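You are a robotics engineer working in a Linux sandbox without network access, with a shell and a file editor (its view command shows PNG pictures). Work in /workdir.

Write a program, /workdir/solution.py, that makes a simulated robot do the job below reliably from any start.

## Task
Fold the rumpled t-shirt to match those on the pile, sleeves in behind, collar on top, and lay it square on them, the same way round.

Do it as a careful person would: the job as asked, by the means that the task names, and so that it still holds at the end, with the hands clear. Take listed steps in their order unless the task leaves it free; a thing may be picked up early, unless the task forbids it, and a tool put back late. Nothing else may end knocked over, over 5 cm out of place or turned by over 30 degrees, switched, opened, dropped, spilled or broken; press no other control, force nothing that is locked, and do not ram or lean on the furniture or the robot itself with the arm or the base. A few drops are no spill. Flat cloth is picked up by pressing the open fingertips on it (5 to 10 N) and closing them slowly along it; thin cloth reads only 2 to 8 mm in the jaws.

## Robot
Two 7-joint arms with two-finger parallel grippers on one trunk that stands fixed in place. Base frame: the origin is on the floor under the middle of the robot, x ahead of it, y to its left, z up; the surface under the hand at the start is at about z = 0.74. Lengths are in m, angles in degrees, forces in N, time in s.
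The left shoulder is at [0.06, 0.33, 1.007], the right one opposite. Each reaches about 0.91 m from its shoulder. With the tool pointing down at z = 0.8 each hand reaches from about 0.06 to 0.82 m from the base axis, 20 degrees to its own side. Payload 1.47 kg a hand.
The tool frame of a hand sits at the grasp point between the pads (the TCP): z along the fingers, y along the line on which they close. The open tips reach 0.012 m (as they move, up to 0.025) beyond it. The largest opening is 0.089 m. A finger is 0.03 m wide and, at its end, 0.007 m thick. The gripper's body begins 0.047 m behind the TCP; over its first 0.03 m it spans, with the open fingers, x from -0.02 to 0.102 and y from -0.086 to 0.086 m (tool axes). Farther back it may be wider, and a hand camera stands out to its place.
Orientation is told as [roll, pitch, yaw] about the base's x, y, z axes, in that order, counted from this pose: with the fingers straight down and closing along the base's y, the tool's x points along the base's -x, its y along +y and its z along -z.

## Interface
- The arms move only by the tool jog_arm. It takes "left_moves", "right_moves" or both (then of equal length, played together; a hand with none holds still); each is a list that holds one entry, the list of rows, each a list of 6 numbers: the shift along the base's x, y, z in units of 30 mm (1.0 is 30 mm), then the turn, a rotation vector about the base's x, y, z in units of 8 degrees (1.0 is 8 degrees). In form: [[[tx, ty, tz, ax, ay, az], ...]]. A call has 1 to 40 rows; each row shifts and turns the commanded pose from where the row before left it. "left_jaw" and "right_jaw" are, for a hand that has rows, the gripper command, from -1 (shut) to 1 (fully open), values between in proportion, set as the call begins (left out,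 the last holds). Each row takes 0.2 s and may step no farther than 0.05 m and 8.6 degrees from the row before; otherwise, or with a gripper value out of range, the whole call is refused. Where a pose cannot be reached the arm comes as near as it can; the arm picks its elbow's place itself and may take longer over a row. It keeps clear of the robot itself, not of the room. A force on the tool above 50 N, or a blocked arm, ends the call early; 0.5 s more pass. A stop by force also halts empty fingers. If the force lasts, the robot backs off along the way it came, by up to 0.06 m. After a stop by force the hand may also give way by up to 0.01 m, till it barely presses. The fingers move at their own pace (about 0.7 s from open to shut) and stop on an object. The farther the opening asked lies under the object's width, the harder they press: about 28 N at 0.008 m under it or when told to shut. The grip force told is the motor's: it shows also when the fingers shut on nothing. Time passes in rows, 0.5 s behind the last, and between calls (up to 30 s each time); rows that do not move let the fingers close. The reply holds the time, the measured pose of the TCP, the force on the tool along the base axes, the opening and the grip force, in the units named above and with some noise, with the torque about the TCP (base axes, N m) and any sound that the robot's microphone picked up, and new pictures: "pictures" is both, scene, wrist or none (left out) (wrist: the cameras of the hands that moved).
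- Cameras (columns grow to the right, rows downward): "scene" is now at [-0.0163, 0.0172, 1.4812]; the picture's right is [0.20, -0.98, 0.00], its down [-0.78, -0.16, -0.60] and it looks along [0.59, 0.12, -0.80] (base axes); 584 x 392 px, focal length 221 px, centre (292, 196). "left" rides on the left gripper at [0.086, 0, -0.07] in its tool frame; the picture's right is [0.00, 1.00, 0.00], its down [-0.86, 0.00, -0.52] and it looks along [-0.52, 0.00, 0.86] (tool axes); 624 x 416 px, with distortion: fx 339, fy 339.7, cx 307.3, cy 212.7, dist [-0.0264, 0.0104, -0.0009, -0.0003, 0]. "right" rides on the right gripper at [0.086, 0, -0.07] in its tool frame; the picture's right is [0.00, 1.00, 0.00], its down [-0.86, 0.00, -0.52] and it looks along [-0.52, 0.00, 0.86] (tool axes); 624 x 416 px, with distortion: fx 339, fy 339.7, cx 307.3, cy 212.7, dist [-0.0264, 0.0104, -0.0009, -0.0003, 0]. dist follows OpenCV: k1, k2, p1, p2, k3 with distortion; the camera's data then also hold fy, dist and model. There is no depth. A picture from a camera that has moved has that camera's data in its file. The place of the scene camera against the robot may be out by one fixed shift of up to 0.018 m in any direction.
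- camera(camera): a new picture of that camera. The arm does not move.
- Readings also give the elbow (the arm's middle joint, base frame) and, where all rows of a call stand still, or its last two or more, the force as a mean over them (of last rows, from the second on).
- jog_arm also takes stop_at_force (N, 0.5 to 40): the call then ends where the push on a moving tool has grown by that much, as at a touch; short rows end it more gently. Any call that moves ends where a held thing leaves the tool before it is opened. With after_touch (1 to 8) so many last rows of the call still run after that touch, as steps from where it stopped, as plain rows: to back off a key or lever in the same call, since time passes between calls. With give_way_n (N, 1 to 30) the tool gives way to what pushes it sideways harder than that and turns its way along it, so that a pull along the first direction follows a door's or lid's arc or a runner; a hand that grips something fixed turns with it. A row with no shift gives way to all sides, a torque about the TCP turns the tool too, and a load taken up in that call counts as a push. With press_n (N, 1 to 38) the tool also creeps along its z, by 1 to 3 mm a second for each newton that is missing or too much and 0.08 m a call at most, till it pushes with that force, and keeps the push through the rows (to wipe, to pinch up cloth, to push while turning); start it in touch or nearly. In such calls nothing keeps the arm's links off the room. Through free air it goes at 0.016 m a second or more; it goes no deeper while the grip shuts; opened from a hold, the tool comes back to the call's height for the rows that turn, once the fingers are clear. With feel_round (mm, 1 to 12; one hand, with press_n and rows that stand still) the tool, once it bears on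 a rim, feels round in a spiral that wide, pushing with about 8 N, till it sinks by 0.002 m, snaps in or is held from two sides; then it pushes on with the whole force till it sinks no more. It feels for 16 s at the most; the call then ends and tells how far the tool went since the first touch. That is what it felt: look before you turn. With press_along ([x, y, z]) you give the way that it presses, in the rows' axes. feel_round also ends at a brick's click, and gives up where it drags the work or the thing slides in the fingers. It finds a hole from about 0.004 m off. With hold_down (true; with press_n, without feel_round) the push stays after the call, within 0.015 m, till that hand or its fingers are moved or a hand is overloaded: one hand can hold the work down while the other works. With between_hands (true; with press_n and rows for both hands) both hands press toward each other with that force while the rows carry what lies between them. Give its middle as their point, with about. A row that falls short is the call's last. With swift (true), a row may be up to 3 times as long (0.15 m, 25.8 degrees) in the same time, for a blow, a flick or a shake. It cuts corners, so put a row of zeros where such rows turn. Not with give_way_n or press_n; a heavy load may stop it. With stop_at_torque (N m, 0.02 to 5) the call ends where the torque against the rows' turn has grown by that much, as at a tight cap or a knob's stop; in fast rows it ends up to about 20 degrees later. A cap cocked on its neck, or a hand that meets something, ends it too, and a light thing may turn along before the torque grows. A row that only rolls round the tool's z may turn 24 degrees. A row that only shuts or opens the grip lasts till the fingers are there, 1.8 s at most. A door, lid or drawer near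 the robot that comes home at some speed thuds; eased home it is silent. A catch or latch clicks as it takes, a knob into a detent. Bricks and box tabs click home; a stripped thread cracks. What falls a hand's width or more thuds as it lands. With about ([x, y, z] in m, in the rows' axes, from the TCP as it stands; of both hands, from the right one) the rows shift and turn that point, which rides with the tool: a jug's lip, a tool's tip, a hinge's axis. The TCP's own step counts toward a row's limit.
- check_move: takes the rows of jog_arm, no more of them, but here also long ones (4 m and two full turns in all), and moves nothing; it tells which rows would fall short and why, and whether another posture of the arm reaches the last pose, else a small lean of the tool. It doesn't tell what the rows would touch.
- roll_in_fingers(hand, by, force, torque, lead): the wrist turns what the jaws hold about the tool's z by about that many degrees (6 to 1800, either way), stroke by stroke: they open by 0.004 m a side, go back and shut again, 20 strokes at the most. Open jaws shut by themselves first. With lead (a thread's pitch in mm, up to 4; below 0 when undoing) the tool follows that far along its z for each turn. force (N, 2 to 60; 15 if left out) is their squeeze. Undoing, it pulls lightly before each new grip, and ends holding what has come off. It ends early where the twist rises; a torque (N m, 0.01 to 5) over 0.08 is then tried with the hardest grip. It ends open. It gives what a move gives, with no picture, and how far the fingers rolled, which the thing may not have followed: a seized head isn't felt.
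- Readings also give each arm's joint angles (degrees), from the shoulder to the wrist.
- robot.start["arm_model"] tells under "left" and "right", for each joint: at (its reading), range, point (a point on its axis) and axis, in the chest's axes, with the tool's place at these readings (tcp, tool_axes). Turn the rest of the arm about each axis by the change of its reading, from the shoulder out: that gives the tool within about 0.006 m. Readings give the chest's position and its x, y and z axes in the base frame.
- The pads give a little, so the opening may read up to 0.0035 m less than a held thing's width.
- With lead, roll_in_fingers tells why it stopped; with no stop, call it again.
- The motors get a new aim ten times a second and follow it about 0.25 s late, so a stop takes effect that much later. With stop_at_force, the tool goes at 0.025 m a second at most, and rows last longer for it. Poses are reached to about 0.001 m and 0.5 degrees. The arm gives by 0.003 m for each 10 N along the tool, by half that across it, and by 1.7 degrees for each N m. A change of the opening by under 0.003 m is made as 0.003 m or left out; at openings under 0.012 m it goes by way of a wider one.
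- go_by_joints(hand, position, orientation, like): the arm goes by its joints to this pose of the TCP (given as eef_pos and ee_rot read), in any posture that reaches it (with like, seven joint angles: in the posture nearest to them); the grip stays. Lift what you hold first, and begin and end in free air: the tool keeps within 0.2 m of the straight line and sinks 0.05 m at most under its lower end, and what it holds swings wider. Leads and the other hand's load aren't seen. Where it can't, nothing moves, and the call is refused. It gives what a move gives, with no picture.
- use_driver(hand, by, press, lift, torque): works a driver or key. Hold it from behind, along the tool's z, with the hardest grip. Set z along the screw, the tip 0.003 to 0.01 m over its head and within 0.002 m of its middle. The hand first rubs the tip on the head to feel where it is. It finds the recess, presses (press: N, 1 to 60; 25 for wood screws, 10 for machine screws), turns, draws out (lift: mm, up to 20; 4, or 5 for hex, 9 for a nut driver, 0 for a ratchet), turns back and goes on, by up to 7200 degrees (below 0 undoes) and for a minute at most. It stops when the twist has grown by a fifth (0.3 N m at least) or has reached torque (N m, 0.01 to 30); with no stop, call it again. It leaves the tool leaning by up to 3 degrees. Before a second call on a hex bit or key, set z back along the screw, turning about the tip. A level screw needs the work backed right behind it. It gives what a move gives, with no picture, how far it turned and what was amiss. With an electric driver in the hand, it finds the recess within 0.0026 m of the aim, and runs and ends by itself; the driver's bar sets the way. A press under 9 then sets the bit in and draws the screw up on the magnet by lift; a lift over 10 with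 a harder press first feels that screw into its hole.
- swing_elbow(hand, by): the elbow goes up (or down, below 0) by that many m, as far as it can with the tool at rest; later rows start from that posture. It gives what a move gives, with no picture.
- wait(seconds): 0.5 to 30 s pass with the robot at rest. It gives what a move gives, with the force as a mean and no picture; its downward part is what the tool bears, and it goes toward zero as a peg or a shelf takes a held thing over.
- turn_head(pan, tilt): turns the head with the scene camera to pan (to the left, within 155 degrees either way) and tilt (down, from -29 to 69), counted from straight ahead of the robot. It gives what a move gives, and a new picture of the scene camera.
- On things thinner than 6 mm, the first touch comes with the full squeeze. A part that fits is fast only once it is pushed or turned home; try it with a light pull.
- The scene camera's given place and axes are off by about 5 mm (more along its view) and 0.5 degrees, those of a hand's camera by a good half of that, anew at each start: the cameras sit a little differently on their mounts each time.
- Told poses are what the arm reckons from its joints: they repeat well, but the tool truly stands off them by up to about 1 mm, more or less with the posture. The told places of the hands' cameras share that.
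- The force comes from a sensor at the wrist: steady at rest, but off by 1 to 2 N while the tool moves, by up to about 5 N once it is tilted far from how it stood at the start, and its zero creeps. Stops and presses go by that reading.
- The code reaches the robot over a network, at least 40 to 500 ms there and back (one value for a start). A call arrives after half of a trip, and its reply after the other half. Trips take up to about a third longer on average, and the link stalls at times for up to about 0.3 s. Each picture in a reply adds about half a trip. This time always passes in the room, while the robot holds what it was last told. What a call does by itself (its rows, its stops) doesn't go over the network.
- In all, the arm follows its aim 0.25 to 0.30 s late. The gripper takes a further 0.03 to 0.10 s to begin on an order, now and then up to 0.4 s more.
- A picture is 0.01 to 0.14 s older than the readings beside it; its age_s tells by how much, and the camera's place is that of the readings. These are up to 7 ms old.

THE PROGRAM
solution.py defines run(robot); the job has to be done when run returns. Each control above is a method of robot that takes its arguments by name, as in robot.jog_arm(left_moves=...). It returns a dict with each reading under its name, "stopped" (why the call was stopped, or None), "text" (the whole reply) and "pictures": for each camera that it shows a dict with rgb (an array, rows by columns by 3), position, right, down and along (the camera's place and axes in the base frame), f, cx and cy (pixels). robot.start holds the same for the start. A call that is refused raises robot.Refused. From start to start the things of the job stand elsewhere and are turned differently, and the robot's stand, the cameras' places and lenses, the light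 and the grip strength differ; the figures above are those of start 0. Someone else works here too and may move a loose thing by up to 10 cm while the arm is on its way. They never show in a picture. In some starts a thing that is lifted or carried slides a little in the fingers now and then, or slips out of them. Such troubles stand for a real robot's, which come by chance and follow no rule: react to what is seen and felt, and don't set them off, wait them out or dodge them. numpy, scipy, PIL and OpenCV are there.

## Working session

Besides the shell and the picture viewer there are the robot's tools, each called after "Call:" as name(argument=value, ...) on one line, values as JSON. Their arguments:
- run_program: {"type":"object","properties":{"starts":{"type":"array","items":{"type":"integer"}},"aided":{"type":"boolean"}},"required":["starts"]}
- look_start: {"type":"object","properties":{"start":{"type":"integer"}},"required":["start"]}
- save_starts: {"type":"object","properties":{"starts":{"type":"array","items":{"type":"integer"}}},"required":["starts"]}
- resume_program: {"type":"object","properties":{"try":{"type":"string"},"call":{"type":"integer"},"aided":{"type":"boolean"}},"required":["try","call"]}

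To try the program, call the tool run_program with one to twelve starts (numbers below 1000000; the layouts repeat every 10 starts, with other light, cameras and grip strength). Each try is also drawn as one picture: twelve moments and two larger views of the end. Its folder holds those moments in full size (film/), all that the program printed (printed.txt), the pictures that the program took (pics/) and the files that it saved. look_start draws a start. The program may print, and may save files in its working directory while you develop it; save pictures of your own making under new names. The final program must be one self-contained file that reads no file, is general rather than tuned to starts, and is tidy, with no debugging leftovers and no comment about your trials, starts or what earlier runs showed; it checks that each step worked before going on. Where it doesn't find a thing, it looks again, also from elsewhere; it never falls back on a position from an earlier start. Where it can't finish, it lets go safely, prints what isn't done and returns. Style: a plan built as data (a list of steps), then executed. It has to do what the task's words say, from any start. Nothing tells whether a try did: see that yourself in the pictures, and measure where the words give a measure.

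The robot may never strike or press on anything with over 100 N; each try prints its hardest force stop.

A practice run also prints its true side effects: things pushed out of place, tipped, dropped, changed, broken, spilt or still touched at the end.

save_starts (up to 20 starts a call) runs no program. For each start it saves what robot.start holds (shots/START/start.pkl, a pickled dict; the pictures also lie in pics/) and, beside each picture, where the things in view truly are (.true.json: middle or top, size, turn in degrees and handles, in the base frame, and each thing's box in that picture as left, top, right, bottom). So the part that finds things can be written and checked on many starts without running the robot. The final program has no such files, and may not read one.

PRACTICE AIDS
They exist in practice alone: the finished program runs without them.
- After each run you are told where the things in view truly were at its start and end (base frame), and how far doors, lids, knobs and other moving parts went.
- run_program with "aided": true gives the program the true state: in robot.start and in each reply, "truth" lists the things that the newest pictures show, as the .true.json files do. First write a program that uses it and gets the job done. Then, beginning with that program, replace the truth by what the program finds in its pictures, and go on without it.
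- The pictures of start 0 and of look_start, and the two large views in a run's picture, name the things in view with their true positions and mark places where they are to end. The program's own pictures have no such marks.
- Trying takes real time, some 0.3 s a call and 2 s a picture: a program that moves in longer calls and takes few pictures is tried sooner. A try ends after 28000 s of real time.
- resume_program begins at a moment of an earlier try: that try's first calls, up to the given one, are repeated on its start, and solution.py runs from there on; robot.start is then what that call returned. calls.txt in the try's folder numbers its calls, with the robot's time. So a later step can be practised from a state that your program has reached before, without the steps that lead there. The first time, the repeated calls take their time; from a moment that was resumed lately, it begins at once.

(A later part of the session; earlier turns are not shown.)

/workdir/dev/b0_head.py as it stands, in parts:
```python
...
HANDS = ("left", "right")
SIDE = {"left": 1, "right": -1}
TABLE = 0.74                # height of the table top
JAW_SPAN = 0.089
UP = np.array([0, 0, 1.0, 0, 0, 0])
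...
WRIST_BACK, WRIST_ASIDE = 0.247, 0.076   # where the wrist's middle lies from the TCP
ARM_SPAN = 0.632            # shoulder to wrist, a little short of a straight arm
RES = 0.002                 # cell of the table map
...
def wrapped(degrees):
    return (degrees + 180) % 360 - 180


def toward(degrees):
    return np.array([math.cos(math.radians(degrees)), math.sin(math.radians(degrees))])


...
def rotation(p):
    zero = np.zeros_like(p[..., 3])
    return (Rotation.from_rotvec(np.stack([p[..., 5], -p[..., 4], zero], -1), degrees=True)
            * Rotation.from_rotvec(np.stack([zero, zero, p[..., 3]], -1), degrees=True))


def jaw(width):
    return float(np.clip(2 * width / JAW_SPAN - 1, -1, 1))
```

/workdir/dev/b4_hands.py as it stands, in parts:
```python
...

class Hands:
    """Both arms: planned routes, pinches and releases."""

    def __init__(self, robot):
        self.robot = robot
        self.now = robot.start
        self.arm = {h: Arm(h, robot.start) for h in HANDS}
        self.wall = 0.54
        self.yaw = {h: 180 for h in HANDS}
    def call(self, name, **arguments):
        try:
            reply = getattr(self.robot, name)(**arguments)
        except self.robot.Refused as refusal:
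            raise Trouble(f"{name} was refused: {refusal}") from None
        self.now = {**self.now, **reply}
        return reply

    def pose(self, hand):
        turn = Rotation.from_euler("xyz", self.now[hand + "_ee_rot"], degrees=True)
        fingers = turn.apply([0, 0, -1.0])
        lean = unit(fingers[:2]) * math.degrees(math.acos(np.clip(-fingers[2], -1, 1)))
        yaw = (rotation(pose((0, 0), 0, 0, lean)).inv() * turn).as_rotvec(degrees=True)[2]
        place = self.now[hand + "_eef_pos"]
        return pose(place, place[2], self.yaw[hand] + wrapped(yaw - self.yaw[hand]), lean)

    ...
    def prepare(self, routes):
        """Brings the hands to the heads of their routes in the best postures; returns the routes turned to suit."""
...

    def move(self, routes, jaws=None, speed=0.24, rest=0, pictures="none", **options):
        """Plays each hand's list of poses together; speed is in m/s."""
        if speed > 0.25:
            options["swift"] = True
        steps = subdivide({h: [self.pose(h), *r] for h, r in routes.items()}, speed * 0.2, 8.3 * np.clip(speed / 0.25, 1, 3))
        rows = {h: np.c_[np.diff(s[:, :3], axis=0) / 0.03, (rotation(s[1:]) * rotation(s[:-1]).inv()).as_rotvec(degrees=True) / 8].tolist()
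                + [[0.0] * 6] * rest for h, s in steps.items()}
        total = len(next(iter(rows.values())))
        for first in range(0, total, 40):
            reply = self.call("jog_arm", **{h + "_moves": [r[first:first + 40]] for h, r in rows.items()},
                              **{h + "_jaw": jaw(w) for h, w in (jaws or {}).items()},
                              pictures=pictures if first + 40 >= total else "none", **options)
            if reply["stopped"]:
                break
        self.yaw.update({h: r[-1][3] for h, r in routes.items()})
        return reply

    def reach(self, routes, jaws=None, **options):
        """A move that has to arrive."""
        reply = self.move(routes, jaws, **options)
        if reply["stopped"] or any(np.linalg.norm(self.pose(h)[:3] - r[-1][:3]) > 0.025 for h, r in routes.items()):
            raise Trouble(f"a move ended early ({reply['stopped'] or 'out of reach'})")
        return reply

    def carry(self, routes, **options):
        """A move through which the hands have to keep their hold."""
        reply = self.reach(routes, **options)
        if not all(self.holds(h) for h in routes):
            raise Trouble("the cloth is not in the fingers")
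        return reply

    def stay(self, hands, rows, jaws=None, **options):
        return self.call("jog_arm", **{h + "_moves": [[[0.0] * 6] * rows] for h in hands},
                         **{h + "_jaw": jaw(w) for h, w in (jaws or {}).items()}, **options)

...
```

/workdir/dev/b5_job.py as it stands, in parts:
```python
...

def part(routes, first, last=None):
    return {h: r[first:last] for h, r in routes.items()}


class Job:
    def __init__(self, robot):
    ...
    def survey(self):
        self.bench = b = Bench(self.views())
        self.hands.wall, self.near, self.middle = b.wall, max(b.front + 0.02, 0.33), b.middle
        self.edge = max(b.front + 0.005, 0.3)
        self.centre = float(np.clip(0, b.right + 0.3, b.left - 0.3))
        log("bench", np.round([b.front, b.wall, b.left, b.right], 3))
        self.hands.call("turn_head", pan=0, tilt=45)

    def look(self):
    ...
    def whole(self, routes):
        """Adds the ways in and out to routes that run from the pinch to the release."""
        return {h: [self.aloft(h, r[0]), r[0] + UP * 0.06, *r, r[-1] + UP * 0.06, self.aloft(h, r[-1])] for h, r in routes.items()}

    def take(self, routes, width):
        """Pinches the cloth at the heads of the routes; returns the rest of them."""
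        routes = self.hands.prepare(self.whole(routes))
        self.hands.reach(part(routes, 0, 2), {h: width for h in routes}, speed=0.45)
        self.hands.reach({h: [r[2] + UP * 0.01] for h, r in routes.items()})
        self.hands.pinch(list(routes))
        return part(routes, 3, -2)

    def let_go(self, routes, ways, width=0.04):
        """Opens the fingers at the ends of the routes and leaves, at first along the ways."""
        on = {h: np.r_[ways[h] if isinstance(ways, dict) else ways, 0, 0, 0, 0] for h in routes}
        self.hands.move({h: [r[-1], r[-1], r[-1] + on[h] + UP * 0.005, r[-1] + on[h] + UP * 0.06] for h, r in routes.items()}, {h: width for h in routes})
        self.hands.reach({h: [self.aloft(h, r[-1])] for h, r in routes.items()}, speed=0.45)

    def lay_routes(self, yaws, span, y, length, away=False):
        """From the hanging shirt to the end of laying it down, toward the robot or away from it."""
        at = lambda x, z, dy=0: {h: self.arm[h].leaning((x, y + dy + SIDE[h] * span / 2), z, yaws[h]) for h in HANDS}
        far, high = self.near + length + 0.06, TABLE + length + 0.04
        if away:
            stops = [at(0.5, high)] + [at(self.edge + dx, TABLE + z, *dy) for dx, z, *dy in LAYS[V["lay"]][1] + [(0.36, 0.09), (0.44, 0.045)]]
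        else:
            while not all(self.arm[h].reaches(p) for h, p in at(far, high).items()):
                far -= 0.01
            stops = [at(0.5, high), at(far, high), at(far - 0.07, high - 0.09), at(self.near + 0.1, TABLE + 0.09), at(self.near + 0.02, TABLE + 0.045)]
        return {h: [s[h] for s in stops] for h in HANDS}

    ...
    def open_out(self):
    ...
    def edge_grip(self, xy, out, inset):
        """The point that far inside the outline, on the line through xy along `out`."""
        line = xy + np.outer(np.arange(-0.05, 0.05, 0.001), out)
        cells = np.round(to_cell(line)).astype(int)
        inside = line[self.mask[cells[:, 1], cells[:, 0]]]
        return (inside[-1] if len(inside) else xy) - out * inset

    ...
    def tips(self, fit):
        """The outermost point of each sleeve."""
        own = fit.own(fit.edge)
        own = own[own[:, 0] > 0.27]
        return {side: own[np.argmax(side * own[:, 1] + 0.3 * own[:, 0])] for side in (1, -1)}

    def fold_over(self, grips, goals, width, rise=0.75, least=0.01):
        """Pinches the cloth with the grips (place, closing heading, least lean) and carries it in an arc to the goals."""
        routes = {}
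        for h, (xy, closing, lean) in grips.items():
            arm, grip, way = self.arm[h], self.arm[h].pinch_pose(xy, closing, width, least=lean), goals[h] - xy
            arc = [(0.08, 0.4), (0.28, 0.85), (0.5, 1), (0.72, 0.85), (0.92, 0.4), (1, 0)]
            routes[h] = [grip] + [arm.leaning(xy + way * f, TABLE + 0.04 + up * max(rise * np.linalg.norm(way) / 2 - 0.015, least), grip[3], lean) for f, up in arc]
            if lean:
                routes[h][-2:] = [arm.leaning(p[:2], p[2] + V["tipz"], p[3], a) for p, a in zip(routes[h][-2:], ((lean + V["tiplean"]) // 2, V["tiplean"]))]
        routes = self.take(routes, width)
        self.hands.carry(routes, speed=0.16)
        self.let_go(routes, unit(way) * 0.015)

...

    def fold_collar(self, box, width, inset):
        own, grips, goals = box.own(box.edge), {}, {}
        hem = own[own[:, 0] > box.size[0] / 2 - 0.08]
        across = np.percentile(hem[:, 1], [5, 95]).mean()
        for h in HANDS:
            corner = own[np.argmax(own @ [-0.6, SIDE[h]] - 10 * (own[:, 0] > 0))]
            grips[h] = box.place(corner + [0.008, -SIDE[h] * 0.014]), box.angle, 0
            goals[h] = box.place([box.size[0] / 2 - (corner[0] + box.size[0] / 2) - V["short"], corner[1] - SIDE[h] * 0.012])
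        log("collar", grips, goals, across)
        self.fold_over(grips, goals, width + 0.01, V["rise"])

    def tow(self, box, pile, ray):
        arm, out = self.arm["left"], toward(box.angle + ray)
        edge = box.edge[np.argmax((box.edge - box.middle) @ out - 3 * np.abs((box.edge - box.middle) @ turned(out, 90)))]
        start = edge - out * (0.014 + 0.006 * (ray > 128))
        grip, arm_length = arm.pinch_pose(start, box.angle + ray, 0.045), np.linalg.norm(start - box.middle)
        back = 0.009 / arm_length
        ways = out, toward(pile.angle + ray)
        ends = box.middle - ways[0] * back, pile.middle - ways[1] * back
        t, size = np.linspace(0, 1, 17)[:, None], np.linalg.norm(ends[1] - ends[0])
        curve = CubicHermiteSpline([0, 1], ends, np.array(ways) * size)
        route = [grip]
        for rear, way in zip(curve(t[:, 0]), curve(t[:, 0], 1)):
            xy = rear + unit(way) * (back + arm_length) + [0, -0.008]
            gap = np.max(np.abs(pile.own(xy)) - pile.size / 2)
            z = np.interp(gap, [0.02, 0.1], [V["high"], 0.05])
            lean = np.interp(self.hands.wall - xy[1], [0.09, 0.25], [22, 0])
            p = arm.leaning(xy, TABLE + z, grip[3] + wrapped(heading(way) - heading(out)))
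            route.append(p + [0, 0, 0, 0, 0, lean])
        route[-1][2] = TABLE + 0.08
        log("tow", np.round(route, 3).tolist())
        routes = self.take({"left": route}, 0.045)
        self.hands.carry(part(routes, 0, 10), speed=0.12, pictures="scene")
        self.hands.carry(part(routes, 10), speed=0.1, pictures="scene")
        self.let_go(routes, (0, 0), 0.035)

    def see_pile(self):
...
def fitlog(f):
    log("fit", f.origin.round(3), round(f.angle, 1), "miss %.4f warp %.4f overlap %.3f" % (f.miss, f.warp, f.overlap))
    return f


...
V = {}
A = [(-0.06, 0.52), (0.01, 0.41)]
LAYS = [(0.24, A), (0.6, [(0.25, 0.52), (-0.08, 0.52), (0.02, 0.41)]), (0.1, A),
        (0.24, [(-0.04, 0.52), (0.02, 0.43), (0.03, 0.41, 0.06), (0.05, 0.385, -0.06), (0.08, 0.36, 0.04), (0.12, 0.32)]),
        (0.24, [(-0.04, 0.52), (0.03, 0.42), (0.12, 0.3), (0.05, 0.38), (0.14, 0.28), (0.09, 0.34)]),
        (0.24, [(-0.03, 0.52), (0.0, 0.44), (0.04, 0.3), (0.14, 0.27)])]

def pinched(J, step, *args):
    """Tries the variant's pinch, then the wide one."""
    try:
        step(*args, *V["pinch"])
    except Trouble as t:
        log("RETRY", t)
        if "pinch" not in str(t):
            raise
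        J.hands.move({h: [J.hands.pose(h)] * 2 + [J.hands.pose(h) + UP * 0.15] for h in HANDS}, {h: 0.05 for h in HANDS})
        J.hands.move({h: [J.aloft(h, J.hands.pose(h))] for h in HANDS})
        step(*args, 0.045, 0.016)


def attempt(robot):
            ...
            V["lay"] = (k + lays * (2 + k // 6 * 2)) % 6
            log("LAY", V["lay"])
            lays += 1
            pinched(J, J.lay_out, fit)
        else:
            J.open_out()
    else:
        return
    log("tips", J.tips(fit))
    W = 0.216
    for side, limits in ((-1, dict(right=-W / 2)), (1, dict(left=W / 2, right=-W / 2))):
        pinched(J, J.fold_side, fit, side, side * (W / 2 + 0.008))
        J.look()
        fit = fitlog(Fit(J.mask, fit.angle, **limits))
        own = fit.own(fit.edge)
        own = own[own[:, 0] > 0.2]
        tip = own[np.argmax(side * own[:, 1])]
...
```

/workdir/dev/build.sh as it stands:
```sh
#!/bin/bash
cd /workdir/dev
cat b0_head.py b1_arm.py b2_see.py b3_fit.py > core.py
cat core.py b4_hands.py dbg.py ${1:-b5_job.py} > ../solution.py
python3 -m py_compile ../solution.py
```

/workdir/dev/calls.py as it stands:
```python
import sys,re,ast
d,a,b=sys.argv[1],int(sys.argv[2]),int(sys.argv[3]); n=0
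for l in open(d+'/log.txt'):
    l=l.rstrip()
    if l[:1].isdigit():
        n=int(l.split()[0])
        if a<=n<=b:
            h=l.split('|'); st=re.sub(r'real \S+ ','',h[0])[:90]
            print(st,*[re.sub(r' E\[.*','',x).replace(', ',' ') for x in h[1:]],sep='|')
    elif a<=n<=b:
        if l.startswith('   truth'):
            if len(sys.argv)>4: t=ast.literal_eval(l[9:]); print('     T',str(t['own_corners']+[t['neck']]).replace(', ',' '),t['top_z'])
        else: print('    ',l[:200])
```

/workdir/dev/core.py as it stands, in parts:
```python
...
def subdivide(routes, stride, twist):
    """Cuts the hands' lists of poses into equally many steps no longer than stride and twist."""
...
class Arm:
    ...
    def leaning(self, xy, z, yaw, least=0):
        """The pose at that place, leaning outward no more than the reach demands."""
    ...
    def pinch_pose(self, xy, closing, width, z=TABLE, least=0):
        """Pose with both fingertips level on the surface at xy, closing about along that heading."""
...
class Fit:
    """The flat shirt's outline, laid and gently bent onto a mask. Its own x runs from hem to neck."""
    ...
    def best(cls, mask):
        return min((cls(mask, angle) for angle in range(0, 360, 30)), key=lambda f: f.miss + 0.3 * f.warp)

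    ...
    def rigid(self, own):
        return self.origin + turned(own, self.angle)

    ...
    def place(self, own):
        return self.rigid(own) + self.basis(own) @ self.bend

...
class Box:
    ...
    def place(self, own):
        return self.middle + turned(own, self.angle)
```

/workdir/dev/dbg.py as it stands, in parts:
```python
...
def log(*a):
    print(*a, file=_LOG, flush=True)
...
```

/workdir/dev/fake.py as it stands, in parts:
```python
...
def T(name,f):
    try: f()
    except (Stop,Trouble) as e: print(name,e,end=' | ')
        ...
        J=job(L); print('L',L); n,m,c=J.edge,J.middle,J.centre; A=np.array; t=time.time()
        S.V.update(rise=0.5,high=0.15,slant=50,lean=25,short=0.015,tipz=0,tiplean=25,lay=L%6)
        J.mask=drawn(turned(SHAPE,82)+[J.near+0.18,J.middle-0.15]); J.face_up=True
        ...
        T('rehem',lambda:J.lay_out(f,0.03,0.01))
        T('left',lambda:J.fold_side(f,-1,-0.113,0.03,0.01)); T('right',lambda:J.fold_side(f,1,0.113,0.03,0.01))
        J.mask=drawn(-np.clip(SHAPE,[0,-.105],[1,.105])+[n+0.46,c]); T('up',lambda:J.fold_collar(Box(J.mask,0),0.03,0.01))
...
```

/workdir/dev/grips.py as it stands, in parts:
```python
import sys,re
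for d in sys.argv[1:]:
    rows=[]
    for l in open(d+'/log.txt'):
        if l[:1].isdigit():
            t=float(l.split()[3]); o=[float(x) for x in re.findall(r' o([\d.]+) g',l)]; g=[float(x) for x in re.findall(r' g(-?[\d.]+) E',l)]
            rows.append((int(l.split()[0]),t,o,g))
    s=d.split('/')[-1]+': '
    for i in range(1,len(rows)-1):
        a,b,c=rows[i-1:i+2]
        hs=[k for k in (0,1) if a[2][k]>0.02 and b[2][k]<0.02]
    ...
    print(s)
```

```bash
cd /workdir/dev; python3 - <<'E'
s=open('b4_hands.py').read()
a=s.index('    def move(self'); b=s.index('    def reach(self')
s=s[:a]+'''    def move(self, routes, jaws=None, speed=0.24, rest=0, pictures="none", **options):
        """Plays each hand's list of poses together, going on where a call falls short; speed is in m/s."""
        for _ in range(4):
            steps = subdivide({h: [self.pose(h), *r] for h, r in routes.items()}, speed * 0.2, 8.3 * np.clip(speed / 0.25, 1, 3))
            played = part(steps, 0, 41 - rest)
            rows = {h: np.c_[np.diff(s[:, :3], axis=0) / 0.03, (rotation(s[1:]) * rotation(s[:-1]).inv()).as_rotvec(degrees=True) / 8]
                    for h, s in played.items()}
            reply = self.call("jog_arm", **{h + "_moves": [r.tolist() + [[0.0] * 6] * rest] for h, r in rows.items()},
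                              **{h + "_jaw": jaw(w) for h, w in (jaws or {}).items()}, swift=speed > 0.25, pictures=pictures, **options)
            gaps = np.max([np.linalg.norm(s[:, :3] - self.pose(h)[:3], axis=1) for h, s in played.items()], 0)
            done = len(gaps) - 1 if gaps[-1] < 0.012 else gaps.argmin()
            self.yaw.update({h: s[done, 3] for h, s in played.items()})
            routes, speed = part(steps, done + 1), min(speed, 0.24)
            if reply["stopped"] or not all(len(r) for r in routes.values()):
                break
        return reply

'''+s[b:]
s=s.replace('''class Hands:''','''def part(routes, first, last=None):
    return {h: r[first:last] for h, r in routes.items()}


class Hands:''')
open('b4_hands.py','w').write(s)
s=open('b0_head.py').read().replace('ARM_SPAN = 0.632 ','ARM_SPAN = 0.626 '); open('b0_head.py','w').write(s)

s=open('b5_job.py').read()
s=s.replace('''def part(routes, first, last=None):
    return {h: r[first:last] for h, r in routes.items()}


''','')
s=s.replace('''[at(self.edge + dx, TABLE + z, *dy) for dx, z, *dy in LAYS[V["lay"]][1] + [(0.36, 0.09), (0.44, 0.045)]]''','''[at(self.edge + dx, TABLE + z) for dx, z in ((-0.06, 0.52), (0.01, 0.41), (0.36, 0.09), (0.44, 0.045))]''')
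s=s.replace('''        if away:
            self.hands.carry(part(routes, 0, -1), speed=LAYS[V["lay"]][0])
            routes = part(routes, -1)
''','')
s=s.replace('''            if lean:
                routes[h][-2:] = [arm.leaning(p[:2], p[2] + V["tipz"], p[3], a) for p, a in zip(routes[h][-2:], ((lean + V["tiplean"]) // 2, V["tiplean"]))]
''','')
s=s.replace('''    def fold_over(self''','''    def sweep(self, fit):
        comb, press = V["sweep"]
        stops = (0.125, 0.36, 0.006), (0.21, 0.355, 0.006), (0.265, 0.35, 0.008)
        routes = {h: [pose(fit.rigid([v, -SIDE[h] * u]), TABLE + 0.025 - 0.013 * (comb / JAW_SPAN) ** 3 + z, fit.angle + 90 * (comb > 0)) for u, v, z in stops] for h in HANDS}
        routes = self.hands.prepare(self.whole(routes))
        self.hands.reach(part(routes, 0, 2), {h: comb for h in HANDS}, speed=0.45)
        self.hands.reach(part(routes, 2, 3))
        if press:
            self.hands.stay(HANDS, 2, press_n=press, press_along=[0, 0, -1])
            routes = {h: [p - UP * (r[2][2] - self.hands.pose(h)[2]) for p in r] for h, r in routes.items()}
        self.hands.reach(part(routes, 3, -1), speed=0.1)
        self.hands.reach(part(routes, -1), speed=0.45)

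    def unroll(self, fit, side, width, inset):
        hand, out, tip = HANDS[side > 0], toward(fit.angle + 90 * side), self.tips(fit)[side]
        slant, arm = fit.angle + 70 * side, self.arm[HANDS[side > 0]]
        xy = self.edge_grip(fit.rigid(tip - [0.008, 0]), toward(slant), inset + 0.004)
        grip = arm.pinch_pose(xy, slant, width)
        way = {"a": [(-0.005, 0.04, 0), (-0.015, 0.085, 0), (-0.02, 0.05, 0), (-0.07, 0.015, 0)],
               "b": [(-0.005, 0.04, 0), (-0.015, 0.085, 0), (-0.02, 0.05, 0), (-0.06, 0.02, 0), (0.005, 0.02, 0)],
               "c": [(-0.005, 0.04, 10), (-0.02, 0.075, 40), (-0.035, 0.04, 45), (-0.04, 0.012, 45), (0, 0.012, 45)]}[V["unroll"]]
        route = [grip] + [grip + np.r_[out * d, z, 0, out * lean] for d, z, lean in way]
        routes = self.take({hand: route}, width)
        self.hands.carry(routes, speed=0.12)
        self.let_go(routes, (0, 0), 0.035)

    def fold_over(self''')
a=s.index('    def fold_collar'); b=s.index('    def tow(')
s=s[:a]+'''    def fold_collar(self, box, width, inset):
        own, grips, goals = box.own(box.edge), {}, {}
        neck, hem = np.percentile(own[:, 0], [0.5, 94])
        sides = lambda a, b: np.percentile(own[(own[:, 0] > a) & (own[:, 0] < b), 1], [20, 80])
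        top, bottom = sides(neck + 0.04, neck + 0.09), sides(hem - 0.1, hem - 0.03)
        for h in HANDS:
            y = SIDE[h] * (np.ptp(top) / 2 - 0.018)
            x = box.own(self.edge_grip(box.place([neck + 0.02, top.mean() + y]), -toward(box.angle), 0))[0]
            x = np.clip(x, neck, neck + 0.035) + 0.012
            grips[h] = box.place([x, top.mean() + y]), box.angle, 0
            goals[h] = box.place([hem - V["short"] - (x - neck), bottom.mean() + y + SIDE[h] * 0.006])
        log("collar", grips, goals, top, bottom, neck, hem)
        self.fold_over(grips, goals, width + 0.01, V["rise"])

'''+s[b:]
s=s.replace('''            z = np.interp(gap, [0.02, 0.1], [V["high"], 0.05])
''','''            z = min(np.interp(gap, [0.02, 0.1], [V["high"], 0.05]), 0.08 + 2.5 * np.linalg.norm(rear - ends[1]))
''').replace('''        route[-1][2] = TABLE + 0.08
''','').replace('''        self.hands.carry(part(routes, 0, 10), speed=0.12, pictures="scene")
        self.hands.carry(part(routes, 10), speed=0.1, pictures="scene")
''','''        self.hands.carry(part(routes, 0, 5), speed=0.15)
        self.hands.carry({h: r[5:-2:V["skip"]] + r[-2:] for h, r in routes.items()}, speed=0.2 * V["skip"], pictures="scene")
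''')
a=s.index('A = [(-0.06'); b=s.index('def pinched')
s=s[:a]+'\n\n'+s[b:]
a=s.index('    k = {11'); b=s.index('    log("tips"')
s=s[:a]+'''    k = n
    V.update(pinch=(0.03, 0.008), slant=50, lean=25, rise=0.45, ray=139, high=[0.11, 0.15, 0.19][k // 2 % 3], skip=[1, 3][k % 2], short=[0.02, 0.035][k // 6],
             sweep=[(0, 0), (0, 3), (0.045, 0), (0.045, 3)][k % 4], unroll="abc"[k % 3])
    log("variant", V)
    J = Job(robot)
    J.survey()
    pile = J.see_pile()
    for _ in range(7):
        J.look()
        fit = fitlog(Fit.best(J.mask))
        if fit.overlap > 0.78 and abs(wrapped(fit.angle - 180)) < 20 and not J.face_up:
            break
        if fit.overlap > 0.72:
            log("LAY", 0)
            pinched(J, J.lay_out, fit)
        else:
            J.open_out()
    else:
        return

    def again():
        J.look()
        return fitlog(Fit(J.mask, fit.angle))
    log("LAY", "sweep")
    J.sweep(fit)
    fit = again()
    short = [side for side, tip in J.tips(fit).items() if abs(tip[1]) < 0.24]
    for side in short:
        log("LAY", "unroll")
        pinched(J, J.unroll, fit, side)
        fit = again()
    if short and min(abs(tip[1]) for tip in J.tips(fit).values()) < 0.25:
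        log("LAY", "sweep")
        J.sweep(fit)
        fit = again()
'''+s[b:]
open('b5_job.py','w').write(s)
s=open('fake.py').read()
s=s.replace("lay=L%6)","skip=1,sweep=(0,0),unroll='c')").replace("        T('left',","        for c in (0,0.045): S.V['sweep']=(c,0); T('sweep',lambda:J.sweep(f))\n        for c in (1,-1): T('unroll',lambda:J.unroll(f,c,0.03,0.008))\n        T('left',")
open('fake.py','w').write(s)
E
./build.sh && python3 fake.py
```

```text
L 1
hem 0.0 l171 r171 lean [24, 36] | rehem 0.0 l130 r220 lean [40, 44] | sweep 0.0 l180 r180 lean [0, 0] | sweep 0.0 l270 r270 lean [0, 0] | unroll 0.0 r160 lean [45] | unroll 0.0 l200 lean [45] | left 3.6 l180 r220 lean [25, 30] | right 3.6 l140 r180 lean [25, 54] | Traceback (most recent call last):
  File "/workdir/dev/fake.py", line 40, in <module>
    J.mask=drawn(-np.clip(SHAPE,[0,-.105],[1,.105])+[n+0.46,c]); T('up',lambda:J.fold_collar(Box(J.mask,0),0.03,0.01))
                                                                 ~^^^^^^^^^^^^^^^^^^^^^^^^^^^^^^^^^^^^^^^^^^^^^^^^^^^^
  File "/workdir/dev/fake.py", line 25, in T
    try: f()
         ~^^
  File "/workdir/dev/fake.py", line 40, in <lambda>
    J.mask=drawn(-np.clip(SHAPE,[0,-.105],[1,.105])+[n+0.46,c]); T('up',lambda:J.fold_collar(Box(J.mask,0),0.03,0.01))
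                                                                                             ~~~^^^^^^^^^^
  File "/workdir/solution.py", line 374, in __init__
    self.edge = outline(mask)
                ~~~~~~~^^^^^^
  File "/workdir/solution.py", line 246, in outline
    return to_place(max(contours, key=len)[:, 0])
                    ~~~^^^^^^^^^^^^^^^^^^^
ValueError: max() iterable argument is empty
```

```bash
cd /workdir/dev; sed -i "s/for c in (0,0.045): S.V\['sweep'\]=(c,0)/for w in (0,0.045): S.V['sweep']=(w,0)/; s/for c in (1,-1): T('unroll',lambda:J.unroll(f,c,/for w in (1,-1): T('unroll',lambda:J.unroll(f,w,/" fake.py; python3 fake.py
```

```text
L 1
hem 0.0 l171 r171 lean [24, 36] | rehem 0.0 l130 r220 lean [40, 44] | sweep 0.0 l180 r180 lean [0, 0] | sweep 0.0 l270 r270 lean [0, 0] | unroll 0.0 r160 lean [45] | unroll 0.0 l200 lean [45] | left 3.6 l180 r220 lean [25, 30] | right 3.6 l140 r180 lean [25, 54] | up 0.0 l270 r90 lean [18, 33] | tow 1.1 l229 lean [20] | 1
L 0
hem 0.0 l171 r171 lean [14, 15] | rehem 0.0 l110 r250 lean [35, 35] | sweep 0.0 l180 r180 lean [0, 0] | sweep 0.0 l90 r90 lean [0, 0] | unroll 0.0 r160 lean [45] | unroll 0.0 l200 lean [45] | left 0.2 l180 r220 lean [25, 21] | right 0.2 l140 r180 lean [25, 21] | up 0.0 l270 r90 lean [12, 12] | tow 0.0 l49 lean [21] | 1
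L 7
hem 0.0 l171 r171 lean [0, 9] | rehem 0.0 l270 r260 lean [10, 25] | sweep 0.0 l180 r180 lean [0, 0] | sweep 0.0 l270 r270 lean [0, 0] | unroll 0.0 r160 lean [45] | unroll 0.0 l200 lean [45] | left 0.0 l180 r220 lean [25, 3] | right 0.0 l140 r180 lean [25, 15] | up 0.0 l270 r90 lean [0, 5] | tow 1.1 l229 lean [20] | 1
L 2
hem 0.0 l171 r171 lean [3, 3] | rehem 0.0 l90 r270 lean [20, 20] | sweep 0.0 l180 r180 lean [0, 0] | sweep 0.0 l90 r270 lean [0, 0] | unroll 0.0 r160 lean [45] | unroll 0.0 l200 lean [45] | left 4.1 l180 r220 lean [25, 9] | right 0.0 l140 r180 lean [25, 9] | up 0.0 l270 r90 lean [0, 0] | tow 0.0 l49 lean [20] | 1
L 5
hem 0.0 l171 r171 lean [6, 0] | rehem 0.0 l100 r90 lean [19, 15] | sweep 0.0 l180 r180 lean [0, 0] | sweep 0.0 l90 r90 lean [0, 0] | unroll 0.0 r160 lean [45] | unroll 0.0 l200 lean [45] | left 0.0 l180 r220 lean [25, 15] | right 0.0 l140 r180 lean [25, 6] | up 0.0 l270 r90 lean [6, 0] | tow 0.0 l49 lean [21] | 1
L 9
hem 0.0 l171 r171 lean [6, 0] | rehem 0.0 l90 r90 lean [30, 10] | sweep 0.0 l180 r180 lean [0, 0] | sweep 0.0 l90 r90 lean [0, 0] | unroll 0.0 r160 lean [45] | unroll 0.0 l200 lean [45] | left 0.0 l180 r220 lean [25, 12] | right 0.0 l140 r180 lean [25, 3] | up 0.0 l270 r90 lean [6, 0] | tow 0.8 l49 lean [20] | 1
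```

```bash
cd /workdir/dev; sed -i 's/(-0.02, 0.075, 40), (-0.035, 0.04, 45), (-0.04, 0.012, 45), (0, 0.012, 45)/(-0.02, 0.075, 38), (-0.035, 0.04, 38), (-0.04, 0.014, 38), (0, 0.014, 38)/' b5_job.py; ./build.sh
```

```text
(no output)
```

Call:
run_program(starts=[0,1,2,3,4,5,6,7,8,9,10,11], aided=true)

```text
start 0: the program ran to its end; ended at 316 s after 114 calls; force stops 0; side effects: none; picture: runs/011_start0/film.png
truly, at the start (base frame, m): rumpled orange t-shirt middle [0.573, 0.05, 0.766], its own corners (two of the hem, then the upper outer ends) [[0.518, 0.026, 0.746], [0.544, 0.074, 0.742], [0.583, 0.017, 0.741], [0.57, 0.196, 0.747]], the middle of its top edge [0.612, 0.089, 0.742], 20% lying open; red plug middle [0.598, -0.35, 0.746], turned -90.0 degrees
truly, at the end (base frame, m): rumpled orange t-shirt middle [0.552, 0.523, 0.793], its own corners (two of the hem, then the upper outer ends) [[0.672, 0.583, 0.791], [0.644, 0.467, 0.791], [0.577, 0.562, 0.786], [0.553, 0.494, 0.79]], the middle of its top edge [0.643, 0.566, 0.792], 30% lying open; folded orange t-shirt middle [0.551, 0.514, 0.771], turned -86.0 degrees; folded orange t-shirt middle [0.563, 0.512, 0.75], turned -91.0 degrees

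start 1: the program ran to its end; ended at 185 s after 73 calls; force stops 0; side effects: none; picture: runs/011_start1/film.png
truly, at the start (base frame, m): rumpled orange t-shirt middle [0.662, 0.251, 0.766], its own corners (two of the hem, then the upper outer ends) [[0.611, 0.22, 0.746], [0.63, 0.27, 0.742], [0.677, 0.22, 0.741], [0.637, 0.395, 0.747]], the middle of its top edge [0.695, 0.295, 0.742], 20% lying open
truly, at the end (base frame, m): rumpled orange t-shirt middle [0.591, 0.103, 0.745], its own corners (two of the hem, then the upper outer ends) [[0.855, 0.167, 0.748], [0.815, -0.061, 0.754], [0.437, -0.112, 0.748], [0.468, 0.099, 0.754]], the middle of its top edge [0.385, 0.169, 0.726], 75% lying open

start 2: the program ran to its end; ended at 198 s after 77 calls; force stops 1, the hardest at 69 N; side effects: club tee is still touched; picture: runs/011_start2/film.png
truly, at the start (base frame, m): rumpled orange t-shirt middle [0.518, 0.03, 0.766], its own corners (two of the hem, then the upper outer ends) [[0.46, 0.019, 0.746], [0.494, 0.059, 0.742], [0.521, -0.004, 0.741], [0.545, 0.174, 0.747]], the middle of its top edge [0.565, 0.06, 0.742], 20% lying open; red plug middle [0.498, -0.35, 0.746], turned -90.0 degrees; folded orange t-shirt middle [0.454, 0.507, 0.771], turned -89.0 degrees; folded orange t-shirt middle [0.463, 0.512, 0.75], turned -91.0 degrees
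truly, at the end (base frame, m): rumpled orange t-shirt middle [0.463, 0.096, 0.749], its own corners (two of the hem, then the upper outer ends) [[0.699, 0.249, 0.756], [0.66, -0.061, 0.757], [0.362, -0.173, 0.751], [0.365, 0.332, 0.741]], the middle of its top edge [0.336, 0.103, 0.781], 76% lying open; folded orange t-shirt middle [0.454, 0.507, 0.771], turned -89.0 degrees; folded orange t-shirt middle [0.463, 0.512, 0.75], turned -91.0 degrees; red plug middle [0.498, -0.35, 0.746], turned -90.0 degrees

start 3: the program ran to its end; ended at 170 s after 66 calls; force stops 1, the hardest at 64 N; side effects: club tee is still touched; picture: runs/011_start3/film.png
truly, at the start (base frame, m): rumpled orange t-shirt middle [0.525, 0.011, 0.766], its own corners (two of the hem, then the upper outer ends) [[0.471, -0.014, 0.746], [0.495, 0.034, 0.742], [0.536, -0.022, 0.741], [0.517, 0.157, 0.747]], the middle of its top edge [0.563, 0.051, 0.742], 21% lying open; folded orange t-shirt middle [0.454, 0.407, 0.771], turned -89.0 degrees; red plug middle [0.498, -0.45, 0.746], turned -90.0 degrees; folded orange t-shirt middle [0.463, 0.412, 0.75], turned -91.0 degrees
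truly, at the end (base frame, m): rumpled orange t-shirt middle [0.483, 0.09, 0.75], its own corners (two of the hem, then the upper outer ends) [[0.758, 0.071, 0.744], [0.517, -0.149, 0.752], [0.287, 0.028, 0.751], [0.46, 0.289, 0.741]], the middle of its top edge [0.404, 0.151, 0.773], 61% lying open; folded orange t-shirt middle [0.454, 0.407, 0.771], turned -89.0 degrees; folded orange t-shirt middle [0.463, 0.412, 0.75], turned -91.0 degrees; red plug middle [0.498, -0.45, 0.746], turned -90.0 degrees

start 4: the program ran to its end; ended at 234 s after 101 calls; force stops 0; side effects: none; picture: runs/011_start4/film.png
truly, at the start (base frame, m): rumpled orange t-shirt middle [0.633, 0.122, 0.766], its own corners (two of the hem, then the upper outer ends) [[0.581, 0.092, 0.746], [0.601, 0.142, 0.742], [0.647, 0.09, 0.741], [0.613, 0.267, 0.747]], the middle of its top edge [0.667, 0.165, 0.742], 20% lying open; red plug middle [0.598, -0.35, 0.746], turned -90.0 degrees; folded orange t-shirt middle [0.554, 0.507, 0.771], turned -89.0 degrees
truly, at the end (base frame, m): rumpled orange t-shirt middle [0.548, 0.079, 0.746], its own corners (two of the hem, then the upper outer ends) [[0.82, 0.113, 0.752], [0.754, -0.114, 0.755], [0.37, -0.111, 0.75], [0.433, 0.125, 0.774]], the middle of its top edge [0.348, 0.176, 0.742], 74% lying open

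start 5: the program ran to its end; ended at 331 s after 115 calls; force stops 0; side effects: club tee is still touched; picture: runs/011_start5/film.png
truly, at the start (base frame, m): rumpled orange t-shirt middle [0.476, -0.044, 0.766], its own corners (two of the hem, then the upper outer ends) [[0.417, -0.043, 0.746], [0.459, -0.011, 0.742], [0.472, -0.079, 0.741], [0.534, 0.09, 0.747]], the middle of its top edge [0.528, -0.025, 0.742], 20% lying open; folded orange t-shirt middle [0.504, 0.357, 0.771], turned -89.0 degrees
truly, at the end (base frame, m): rumpled orange t-shirt middle [0.505, -0.04, 0.751], its own corners (two of the hem, then the upper outer ends) [[0.747, 0.027, 0.751], [0.747, -0.071, 0.756], [0.391, 0.004, 0.77], [0.397, -0.072, 0.754]], the middle of its top edge [0.345, -0.073, 0.774], 49% lying open; folded orange t-shirt middle [0.504, 0.357, 0.771], turned -89.0 degrees; folded orange t-shirt middle [0.513, 0.362, 0.75], turned -91.0 degrees; red plug middle [0.548, -0.5, 0.746], turned -90.0 degrees

start 6: the program ran to its end; ended at 160 s after 60 calls; force stops 0; side effects: none; picture: runs/011_start6/film.png
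truly, at the start (base frame, m): rumpled orange t-shirt middle [0.624, 0.22, 0.766], its own corners (two of the hem, then the upper outer ends) [[0.583, 0.176, 0.746], [0.588, 0.23, 0.742], [0.646, 0.193, 0.741], [0.563, 0.353, 0.747]], the middle of its top edge [0.645, 0.271, 0.742], 20% lying open; folded orange t-shirt middle [0.555, 0.607, 0.771], turned -89.0 degrees; folded orange t-shirt middle [0.563, 0.612, 0.75], turned -91.0 degrees; red plug middle [0.598, -0.25, 0.746], turned -90.0 degrees
truly, at the end (base frame, m): rumpled orange t-shirt middle [0.56, 0.079, 0.744], its own corners (two of the hem, then the upper outer ends) [[0.814, -0.095, 0.751], [0.817, 0.251, 0.747], [0.448, 0.278, 0.741], [0.408, -0.138, 0.746]], the middle of its top edge [0.336, 0.078, 0.735], 94% lying open

start 7: the program ran to its end; ended at 208 s after 82 calls; force stops 1, the hardest at 62 N; side effects: club tee is still touched; picture: runs/011_start7/film.png
truly, at the start (base frame, m): rumpled orange t-shirt middle [0.564, 0.233, 0.766], its own corners (two of the hem, then the upper outer ends) [[0.506, 0.22, 0.746], [0.54, 0.261, 0.742], [0.568, 0.198, 0.741], [0.59, 0.376, 0.747]], the middle of its top edge [0.61, 0.263, 0.742], 20% lying open; red plug middle [0.548, -0.25, 0.746], turned -90.0 degrees
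truly, at the end (base frame, m): rumpled orange t-shirt middle [0.477, 0.157, 0.749], its own corners (two of the hem, then the upper outer ends) [[0.748, 0.207, 0.747], [0.573, -0.08, 0.746], [0.329, -0.065, 0.741], [0.44, 0.405, 0.741]], the middle of its top edge [0.367, 0.21, 0.779], 73% lying open; folded orange t-shirt middle [0.504, 0.607, 0.771], turned -89.0 degrees; folded orange t-shirt middle [0.513, 0.612, 0.75], turned -91.0 degrees; red plug middle [0.548, -0.25, 0.746], turned -90.0 degrees

start 8: the program ran to its end; ended at 224 s after 97 calls; force stops 0; side effects: none; picture: runs/011_start8/film.png
truly, at the start (base frame, m): rumpled orange t-shirt middle [0.574, 0.21, 0.766], its own corners (two of the hem, then the upper outer ends) [[0.532, 0.168, 0.746], [0.539, 0.222, 0.742], [0.596, 0.183, 0.741], [0.519, 0.345, 0.747]], the middle of its top edge [0.597, 0.26, 0.742], 21% lying open; red plug middle [0.548, -0.25, 0.746], turned -90.0 degrees; folded orange t-shirt middle [0.505, 0.607, 0.771], turned -89.0 degrees; folded orange t-shirt middle [0.513, 0.612, 0.75], turned -91.0 degrees
truly, at the end (base frame, m): rumpled orange t-shirt middle [0.476, 0.126, 0.745], its own corners (two of the hem, then the upper outer ends) [[0.739, 0.174, 0.75], [0.697, -0.038, 0.75], [0.314, -0.073, 0.749], [0.333, 0.181, 0.756]], the middle of its top edge [0.286, 0.208, 0.713], 71% lying open

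start 9: the program ran to its end; ended at 139 s after 50 calls; force stops 0; side effects: club tee is still touched; picture: runs/011_start9/film.png
truly, at the start (base frame, m): rumpled orange t-shirt middle [0.473, -0.092, 0.766], its own corners (two of the hem, then the upper outer ends) [[0.42, -0.121, 0.746], [0.442, -0.071, 0.742], [0.486, -0.125, 0.741], [0.457, 0.053, 0.747]], the middle of its top edge [0.508, -0.051, 0.742], 20% lying open; folded orange t-shirt middle [0.404, 0.357, 0.771], turned -89.0 degrees; red plug middle [0.448, -0.5, 0.746], turned -90.0 degrees; folded orange t-shirt middle [0.413, 0.362, 0.75], turned -91.0 degrees
truly, at the end (base frame, m): rumpled orange t-shirt middle [0.503, -0.057, 0.957], its own corners (two of the hem, then the upper outer ends) [[0.5, 0.111, 1.209], [0.499, -0.202, 1.219], [0.499, -0.223, 0.822], [0.518, 0.09, 0.791]], the middle of its top edge [0.495, -0.064, 0.742], 13% lying open

start 10: the program ran to its end; ended at 264 s after 113 calls; force stops 0; side effects: none; picture: runs/011_start10/film.png
truly, at the start (base frame, m): rumpled orange t-shirt middle [0.573, 0.05, 0.766], its own corners (two of the hem, then the upper outer ends) [[0.518, 0.026, 0.746], [0.544, 0.074, 0.742], [0.583, 0.017, 0.741], [0.57, 0.196, 0.747]], the middle of its top edge [0.612, 0.089, 0.742], 20% lying open; red plug middle [0.598, -0.35, 0.746], turned -90.0 degrees; folded orange t-shirt middle [0.555, 0.507, 0.771], turned -89.0 degrees
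truly, at the end (base frame, m): rumpled orange t-shirt middle [0.552, 0.529, 0.789], its own corners (two of the hem, then the upper outer ends) [[0.695, 0.629, 0.751], [0.685, 0.471, 0.762], [0.494, 0.55, 0.792], [0.536, 0.502, 0.797]], the middle of its top edge [0.628, 0.558, 0.788], 32% lying open; folded orange t-shirt middle [0.523, 0.551, 0.771], turned -72.0 degrees; folded orange t-shirt middle [0.563, 0.515, 0.75], turned -90.0 degrees

start 11: the program ran to its end; ended at 142 s after 57 calls; force stops 0; side effects: club tee is still touched; picture: runs/011_start11/film.png
truly, at the start (base frame, m): rumpled orange t-shirt middle [0.662, 0.251, 0.766], its own corners (two of the hem, then the upper outer ends) [[0.611, 0.22, 0.746], [0.63, 0.27, 0.742], [0.677, 0.22, 0.741], [0.637, 0.395, 0.747]], the middle of its top edge [0.695, 0.295, 0.742], 20% lying open; folded orange t-shirt middle [0.604, 0.607, 0.771], turned -89.0 degrees; red plug middle [0.648, -0.25, 0.746], turned -90.0 degrees; folded orange t-shirt middle [0.613, 0.612, 0.75], turned -91.0 degrees
truly, at the end (base frame, m): rumpled orange t-shirt middle [0.595, 0.097, 0.769], its own corners (two of the hem, then the upper outer ends) [[0.834, 0.264, 0.756], [0.804, -0.051, 0.759], [0.511, -0.186, 0.764], [0.48, 0.288, 0.741]], the middle of its top edge [0.489, 0.11, 0.833], 73% lying open; red plug middle [0.648, -0.25, 0.746], turned -90.0 degrees; folded orange t-shirt middle [0.604, 0.607, 0.771], turned -89.0 degrees; folded orange t-shirt middle [0.613, 0.612, 0.75], turned -91.0 degrees
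```

```bash
cd /workdir/dev; python3 metrics.py ../runs/011_start{0,1,2,3,4,5,6,7,8,9,10,11}; python3 grips.py ../runs/011_start{0,1,4,5,9}; grep -h "weak" ../runs/011_start*/log.txt | sort | uniq -c; python3 calls.py ../runs/011_start3 61 66 | cut -c1-260 | grep -v "File\|~~\|\^\^"
```

```text
0   | lay0 -0.238/z7 +0.152/z12 top27 | laysweep -0.247/z2 +0.267/z7 top33 | side +0.024/z25 +0.252/z7 top35 | side -0.024/z26 +0.027/z15 top34 | collar  top51
1   | lay0 -0.158/z21 +0.175/z12 top25 | laysweep -0.196/z23 +0.271/z8 top27 | side +0.047/z14 +0.259/z8 top32 | RETRY the arms have no clear way for that | path>.Trouble: the arms have no clear way for that
2   | lay0 -0.142/z2 +0.208/z15 top31 | laysweep -0.146/z1 +0.247/z19 top25 | layunroll -0.205/z1 +0.249/z20 top28 | stop); the commanded pose is now the measured one)
3   | lay0 -0.256/z8 +0.174/z14 top47 | stop); the commanded pose is now the measured one)
4   | lay0 -0.140/z1 +0.201/z10 top36 | laysweep -0.141/z5 +0.270/z10 top31 | layunroll -0.214/z3 +0.271/z10 top31 | laysweep -0.220/z6 +0.270/z9 top29 | side +0.016/z34 +0.258/z10 top42 | RETRY the arms have no clear way for that | path>.Trouble: the arms have no clear way for that
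5   | lay0 -0.187/z18 +0.173/z15 top21 | laysweep -0.263/z1 +0.273/z8 top20 | side +0.037/z19 +0.262/z8 top37 | side -0.040/z27 +0.035/z13 top37 | RETRY a pinch caught no cloth | <run_path>.Trouble: a pinch caught no cloth |  tool; the commanded pose is now the measured one)
6   | lay0 -0.200/z1 +0.216/z6 top34 | RETRY a point of the shirt is out of reach | ath>.Trouble: a point of the shirt is out of reach
7   | lay0 -0.171/z3 +0.140/z11 top46 | laysweep -0.172/z1 +0.252/z13 top35 | layunroll -0.203/z1 +0.256/z13 top35 | stop); the commanded pose is now the measured one)
8   | lay0 -0.158/z2 +0.155/z10 top22 | laysweep -0.152/z1 +0.271/z8 top27 | layunroll -0.181/z6 +0.271/z8 top37 | laysweep -0.174/z4 +0.270/z8 top30 | side +0.011/z16 +0.259/z9 top41 | RETRY the arms have no clear way for that | path>.Trouble: the arms have no clear way for that
9   | RETRY the cloth is not in the fingers | run_path>.Trouble: the cloth is not in the fingers
10  | lay0 -0.204/z24 +0.166/z14 top34 | laysweep -0.260/z1 +0.261/z10 top36 | side +0.031/z25 +0.250/z10 top36 | side -0.030/z24 +0.031/z19 top59 | collar  top49
11  | lay0 -0.160/z2 +0.179/z12 top24 | n_path>.Trouble: a move ended early (out of reach)
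011_start0: c15 3.0s 4.4/28>4.4/28 4.8/28>4.4/28 | c29 3.0s 3.6/28>3.6/28 3.6/28>3.6/28 | c43 2.7s 2.4/28>2.0/28 2.4/28>2.4/28 | c54 1.8s 0.0/22>0.0/22 0.0/20>0.0/20 | c66 6.4s 2.4/28>2.4/28 3.6/8>3.6/9 | c81 6.5s 4.1/10>4.1/9 3.6/8>3.6/8 | c96 6.4s 2.7/3>1.5/28 4.1/28>4.1/28 | c108 2.7s 7.1/23>6.8/21 | 
011_start1: c15 2.9s 4.1/21>4.1/21 4.8/21>4.3/21 | c29 2.4s 4.3/21>4.3/21 3.2/21>3.2/21 | c43 2.3s 2.0/21>2.0/21 2.8/20>2.4/21 | c54 1.7s 0.0/12>0.0/12 0.0/15>0.0/16 | c67 1.8s 3.2/21>3.2/21 3.2/20>3.2/21 | 
011_start4: c16 6.0s 4.4/3>4.4/3 4.4/23>4.4/23 | c33 6.1s 4.0/22>3.6/23 4.4/6>4.0/6 | c50 6.0s 4.8/7>4.4/7 4.0/23>4.0/23 | c64 2.0s 0.0/18>0.0/18 0.0/18>0.0/17 | c75 1.7s 3.6/23>3.6/23 | c83 1.6s 0.0/14>0.0/14 0.0/19>0.0/18 | c95 1.7s 2.9/23>2.9/22 3.6/23>3.2/23 | 
011_start5: c16 2.9s 4.3/24>4.0/24 6.5/16>5.3/24 | c31 6.4s 4.0/24>4.0/24 4.3/7>4.0/7 | c49 6.4s 4.0/7>4.0/6 2.5/23>2.5/24 | c63 1.7s 0.0/20>0.0/19 0.0/19>0.0/19 | c77 2.4s 2.8/23>2.8/24 2.5/25>2.5/24 | c90 6.4s 4.0/9>4.0/10 4.0/7>4.0/6 | c105 2.0s 0.0/18>50.5/0 3.1/24>49.6/0 | c111 6.4s 3.7/6>3.1/5 4.0/24>4.0/24 | 
011_start9: c16 2.3s 3.6/14>3.6/13 4.3/20>4.3/20 | c31 6.2s 4.1/20>4.1/20 4.1/8>4.1/8 | c49 2.1s 1.7/20>0.5/20 4.1/20>3.6/20 | 
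      2 still weak ['left', 'right']
      7 still weak ['left']
      7 still weak ['right']
      2 weak ['left', 'right']
      8 weak ['left']
      7 weak ['right']
61 go_by_joints t 161.7 stop None |l [0.4404 0.1236 1.0101] [0.0 -0.1 -103.0] F[0.1 -0.2 0.2] o0.0889 g0.1|r [0.3407 -0.2253 1.3] [0.2 41.9 180.0] F[0.1 0.4 0.0] o0.0889 g0.1
62 go_by_joints t 164.3 stop None |l [0.4404 0.1236 1.0101] [0.0 -0.1 -103.0] F[0.0 0.1 0.1] o0.0889 g0.0|r [0.441 -0.2146 1.0099] [0.1 -0.1 -103.0] F[-0.3 0.1 -0.1] o0.0889 g0.0
63 jog_arm t 165.8 stop None |l [0.3998 0.1232 0.8298] [-0.2 -0.1 -103.0] F[-0.2 0.1 -0.2] o0.0448 g0.0|r [0.3435 -0.1202 0.8294] [-0.3 -0.2 -102.9] F[-0.5 0.4 0.0] o0.0448 g0.0
64 jog_arm t 166.9 stop None |l [0.4001 0.1238 0.7688] [0.2 0.1 -103.0] F[0.3 -0.2 0.2] o0.0451 g0.1|r [0.3446 -0.1208 0.7696] [-0.2 0.1 -102.8] F[-0.4 0.4 -0.4] o0.0448 g0.1
65 jog_arm t 168.1 stop None |l [0.4003 0.1238 0.7671] [0.3 0.0 -103.0] F[0.2 0.3 0.6] o0.0451 g0.3|r [0.3446 -0.1206 0.7673] [0.0 0.2 -102.8] F[0.0 0.2 0.3] o0.0448 g0.1
66 jog_arm t 170.3 stop stopped in row 8 (left hand): the force on the tool passed its lim|l [0.4314 0.2099 0.7717] [0.7 -2.0 -104.3] F[1.2 3.1 -0.2] o0.0451 g0.1|r [0.3361 -0.2215 0.7756] [1.9 2.4 -99.5] F[4.0 4.8 -1.9] o0.0448 g0.0
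     ERR Traceback (most recent call last):
         attempt(robot)
         J.sweep(fit)
         self.hands.reach(part(routes, 3, -1), speed=0.1)
         raise Trouble(f"a move ended early ({reply['stopped'] or 'out of reach'})")
     <run_path>.Trouble: a move ended early (stopped in row 8 (left hand): the force on the tool passed its limit at 64 N (the readings are from after the stop); the commanded pose is now the measured one)
     
```

```bash
cd /workdir/dev; python3 zoom.py 380 4 0.3 0.745 011_start0:5,6 011_start1:5,6 011_start5:5,6 011_start10:5,6 011_start4:5,6,7,8
```

```text
(no output)
```

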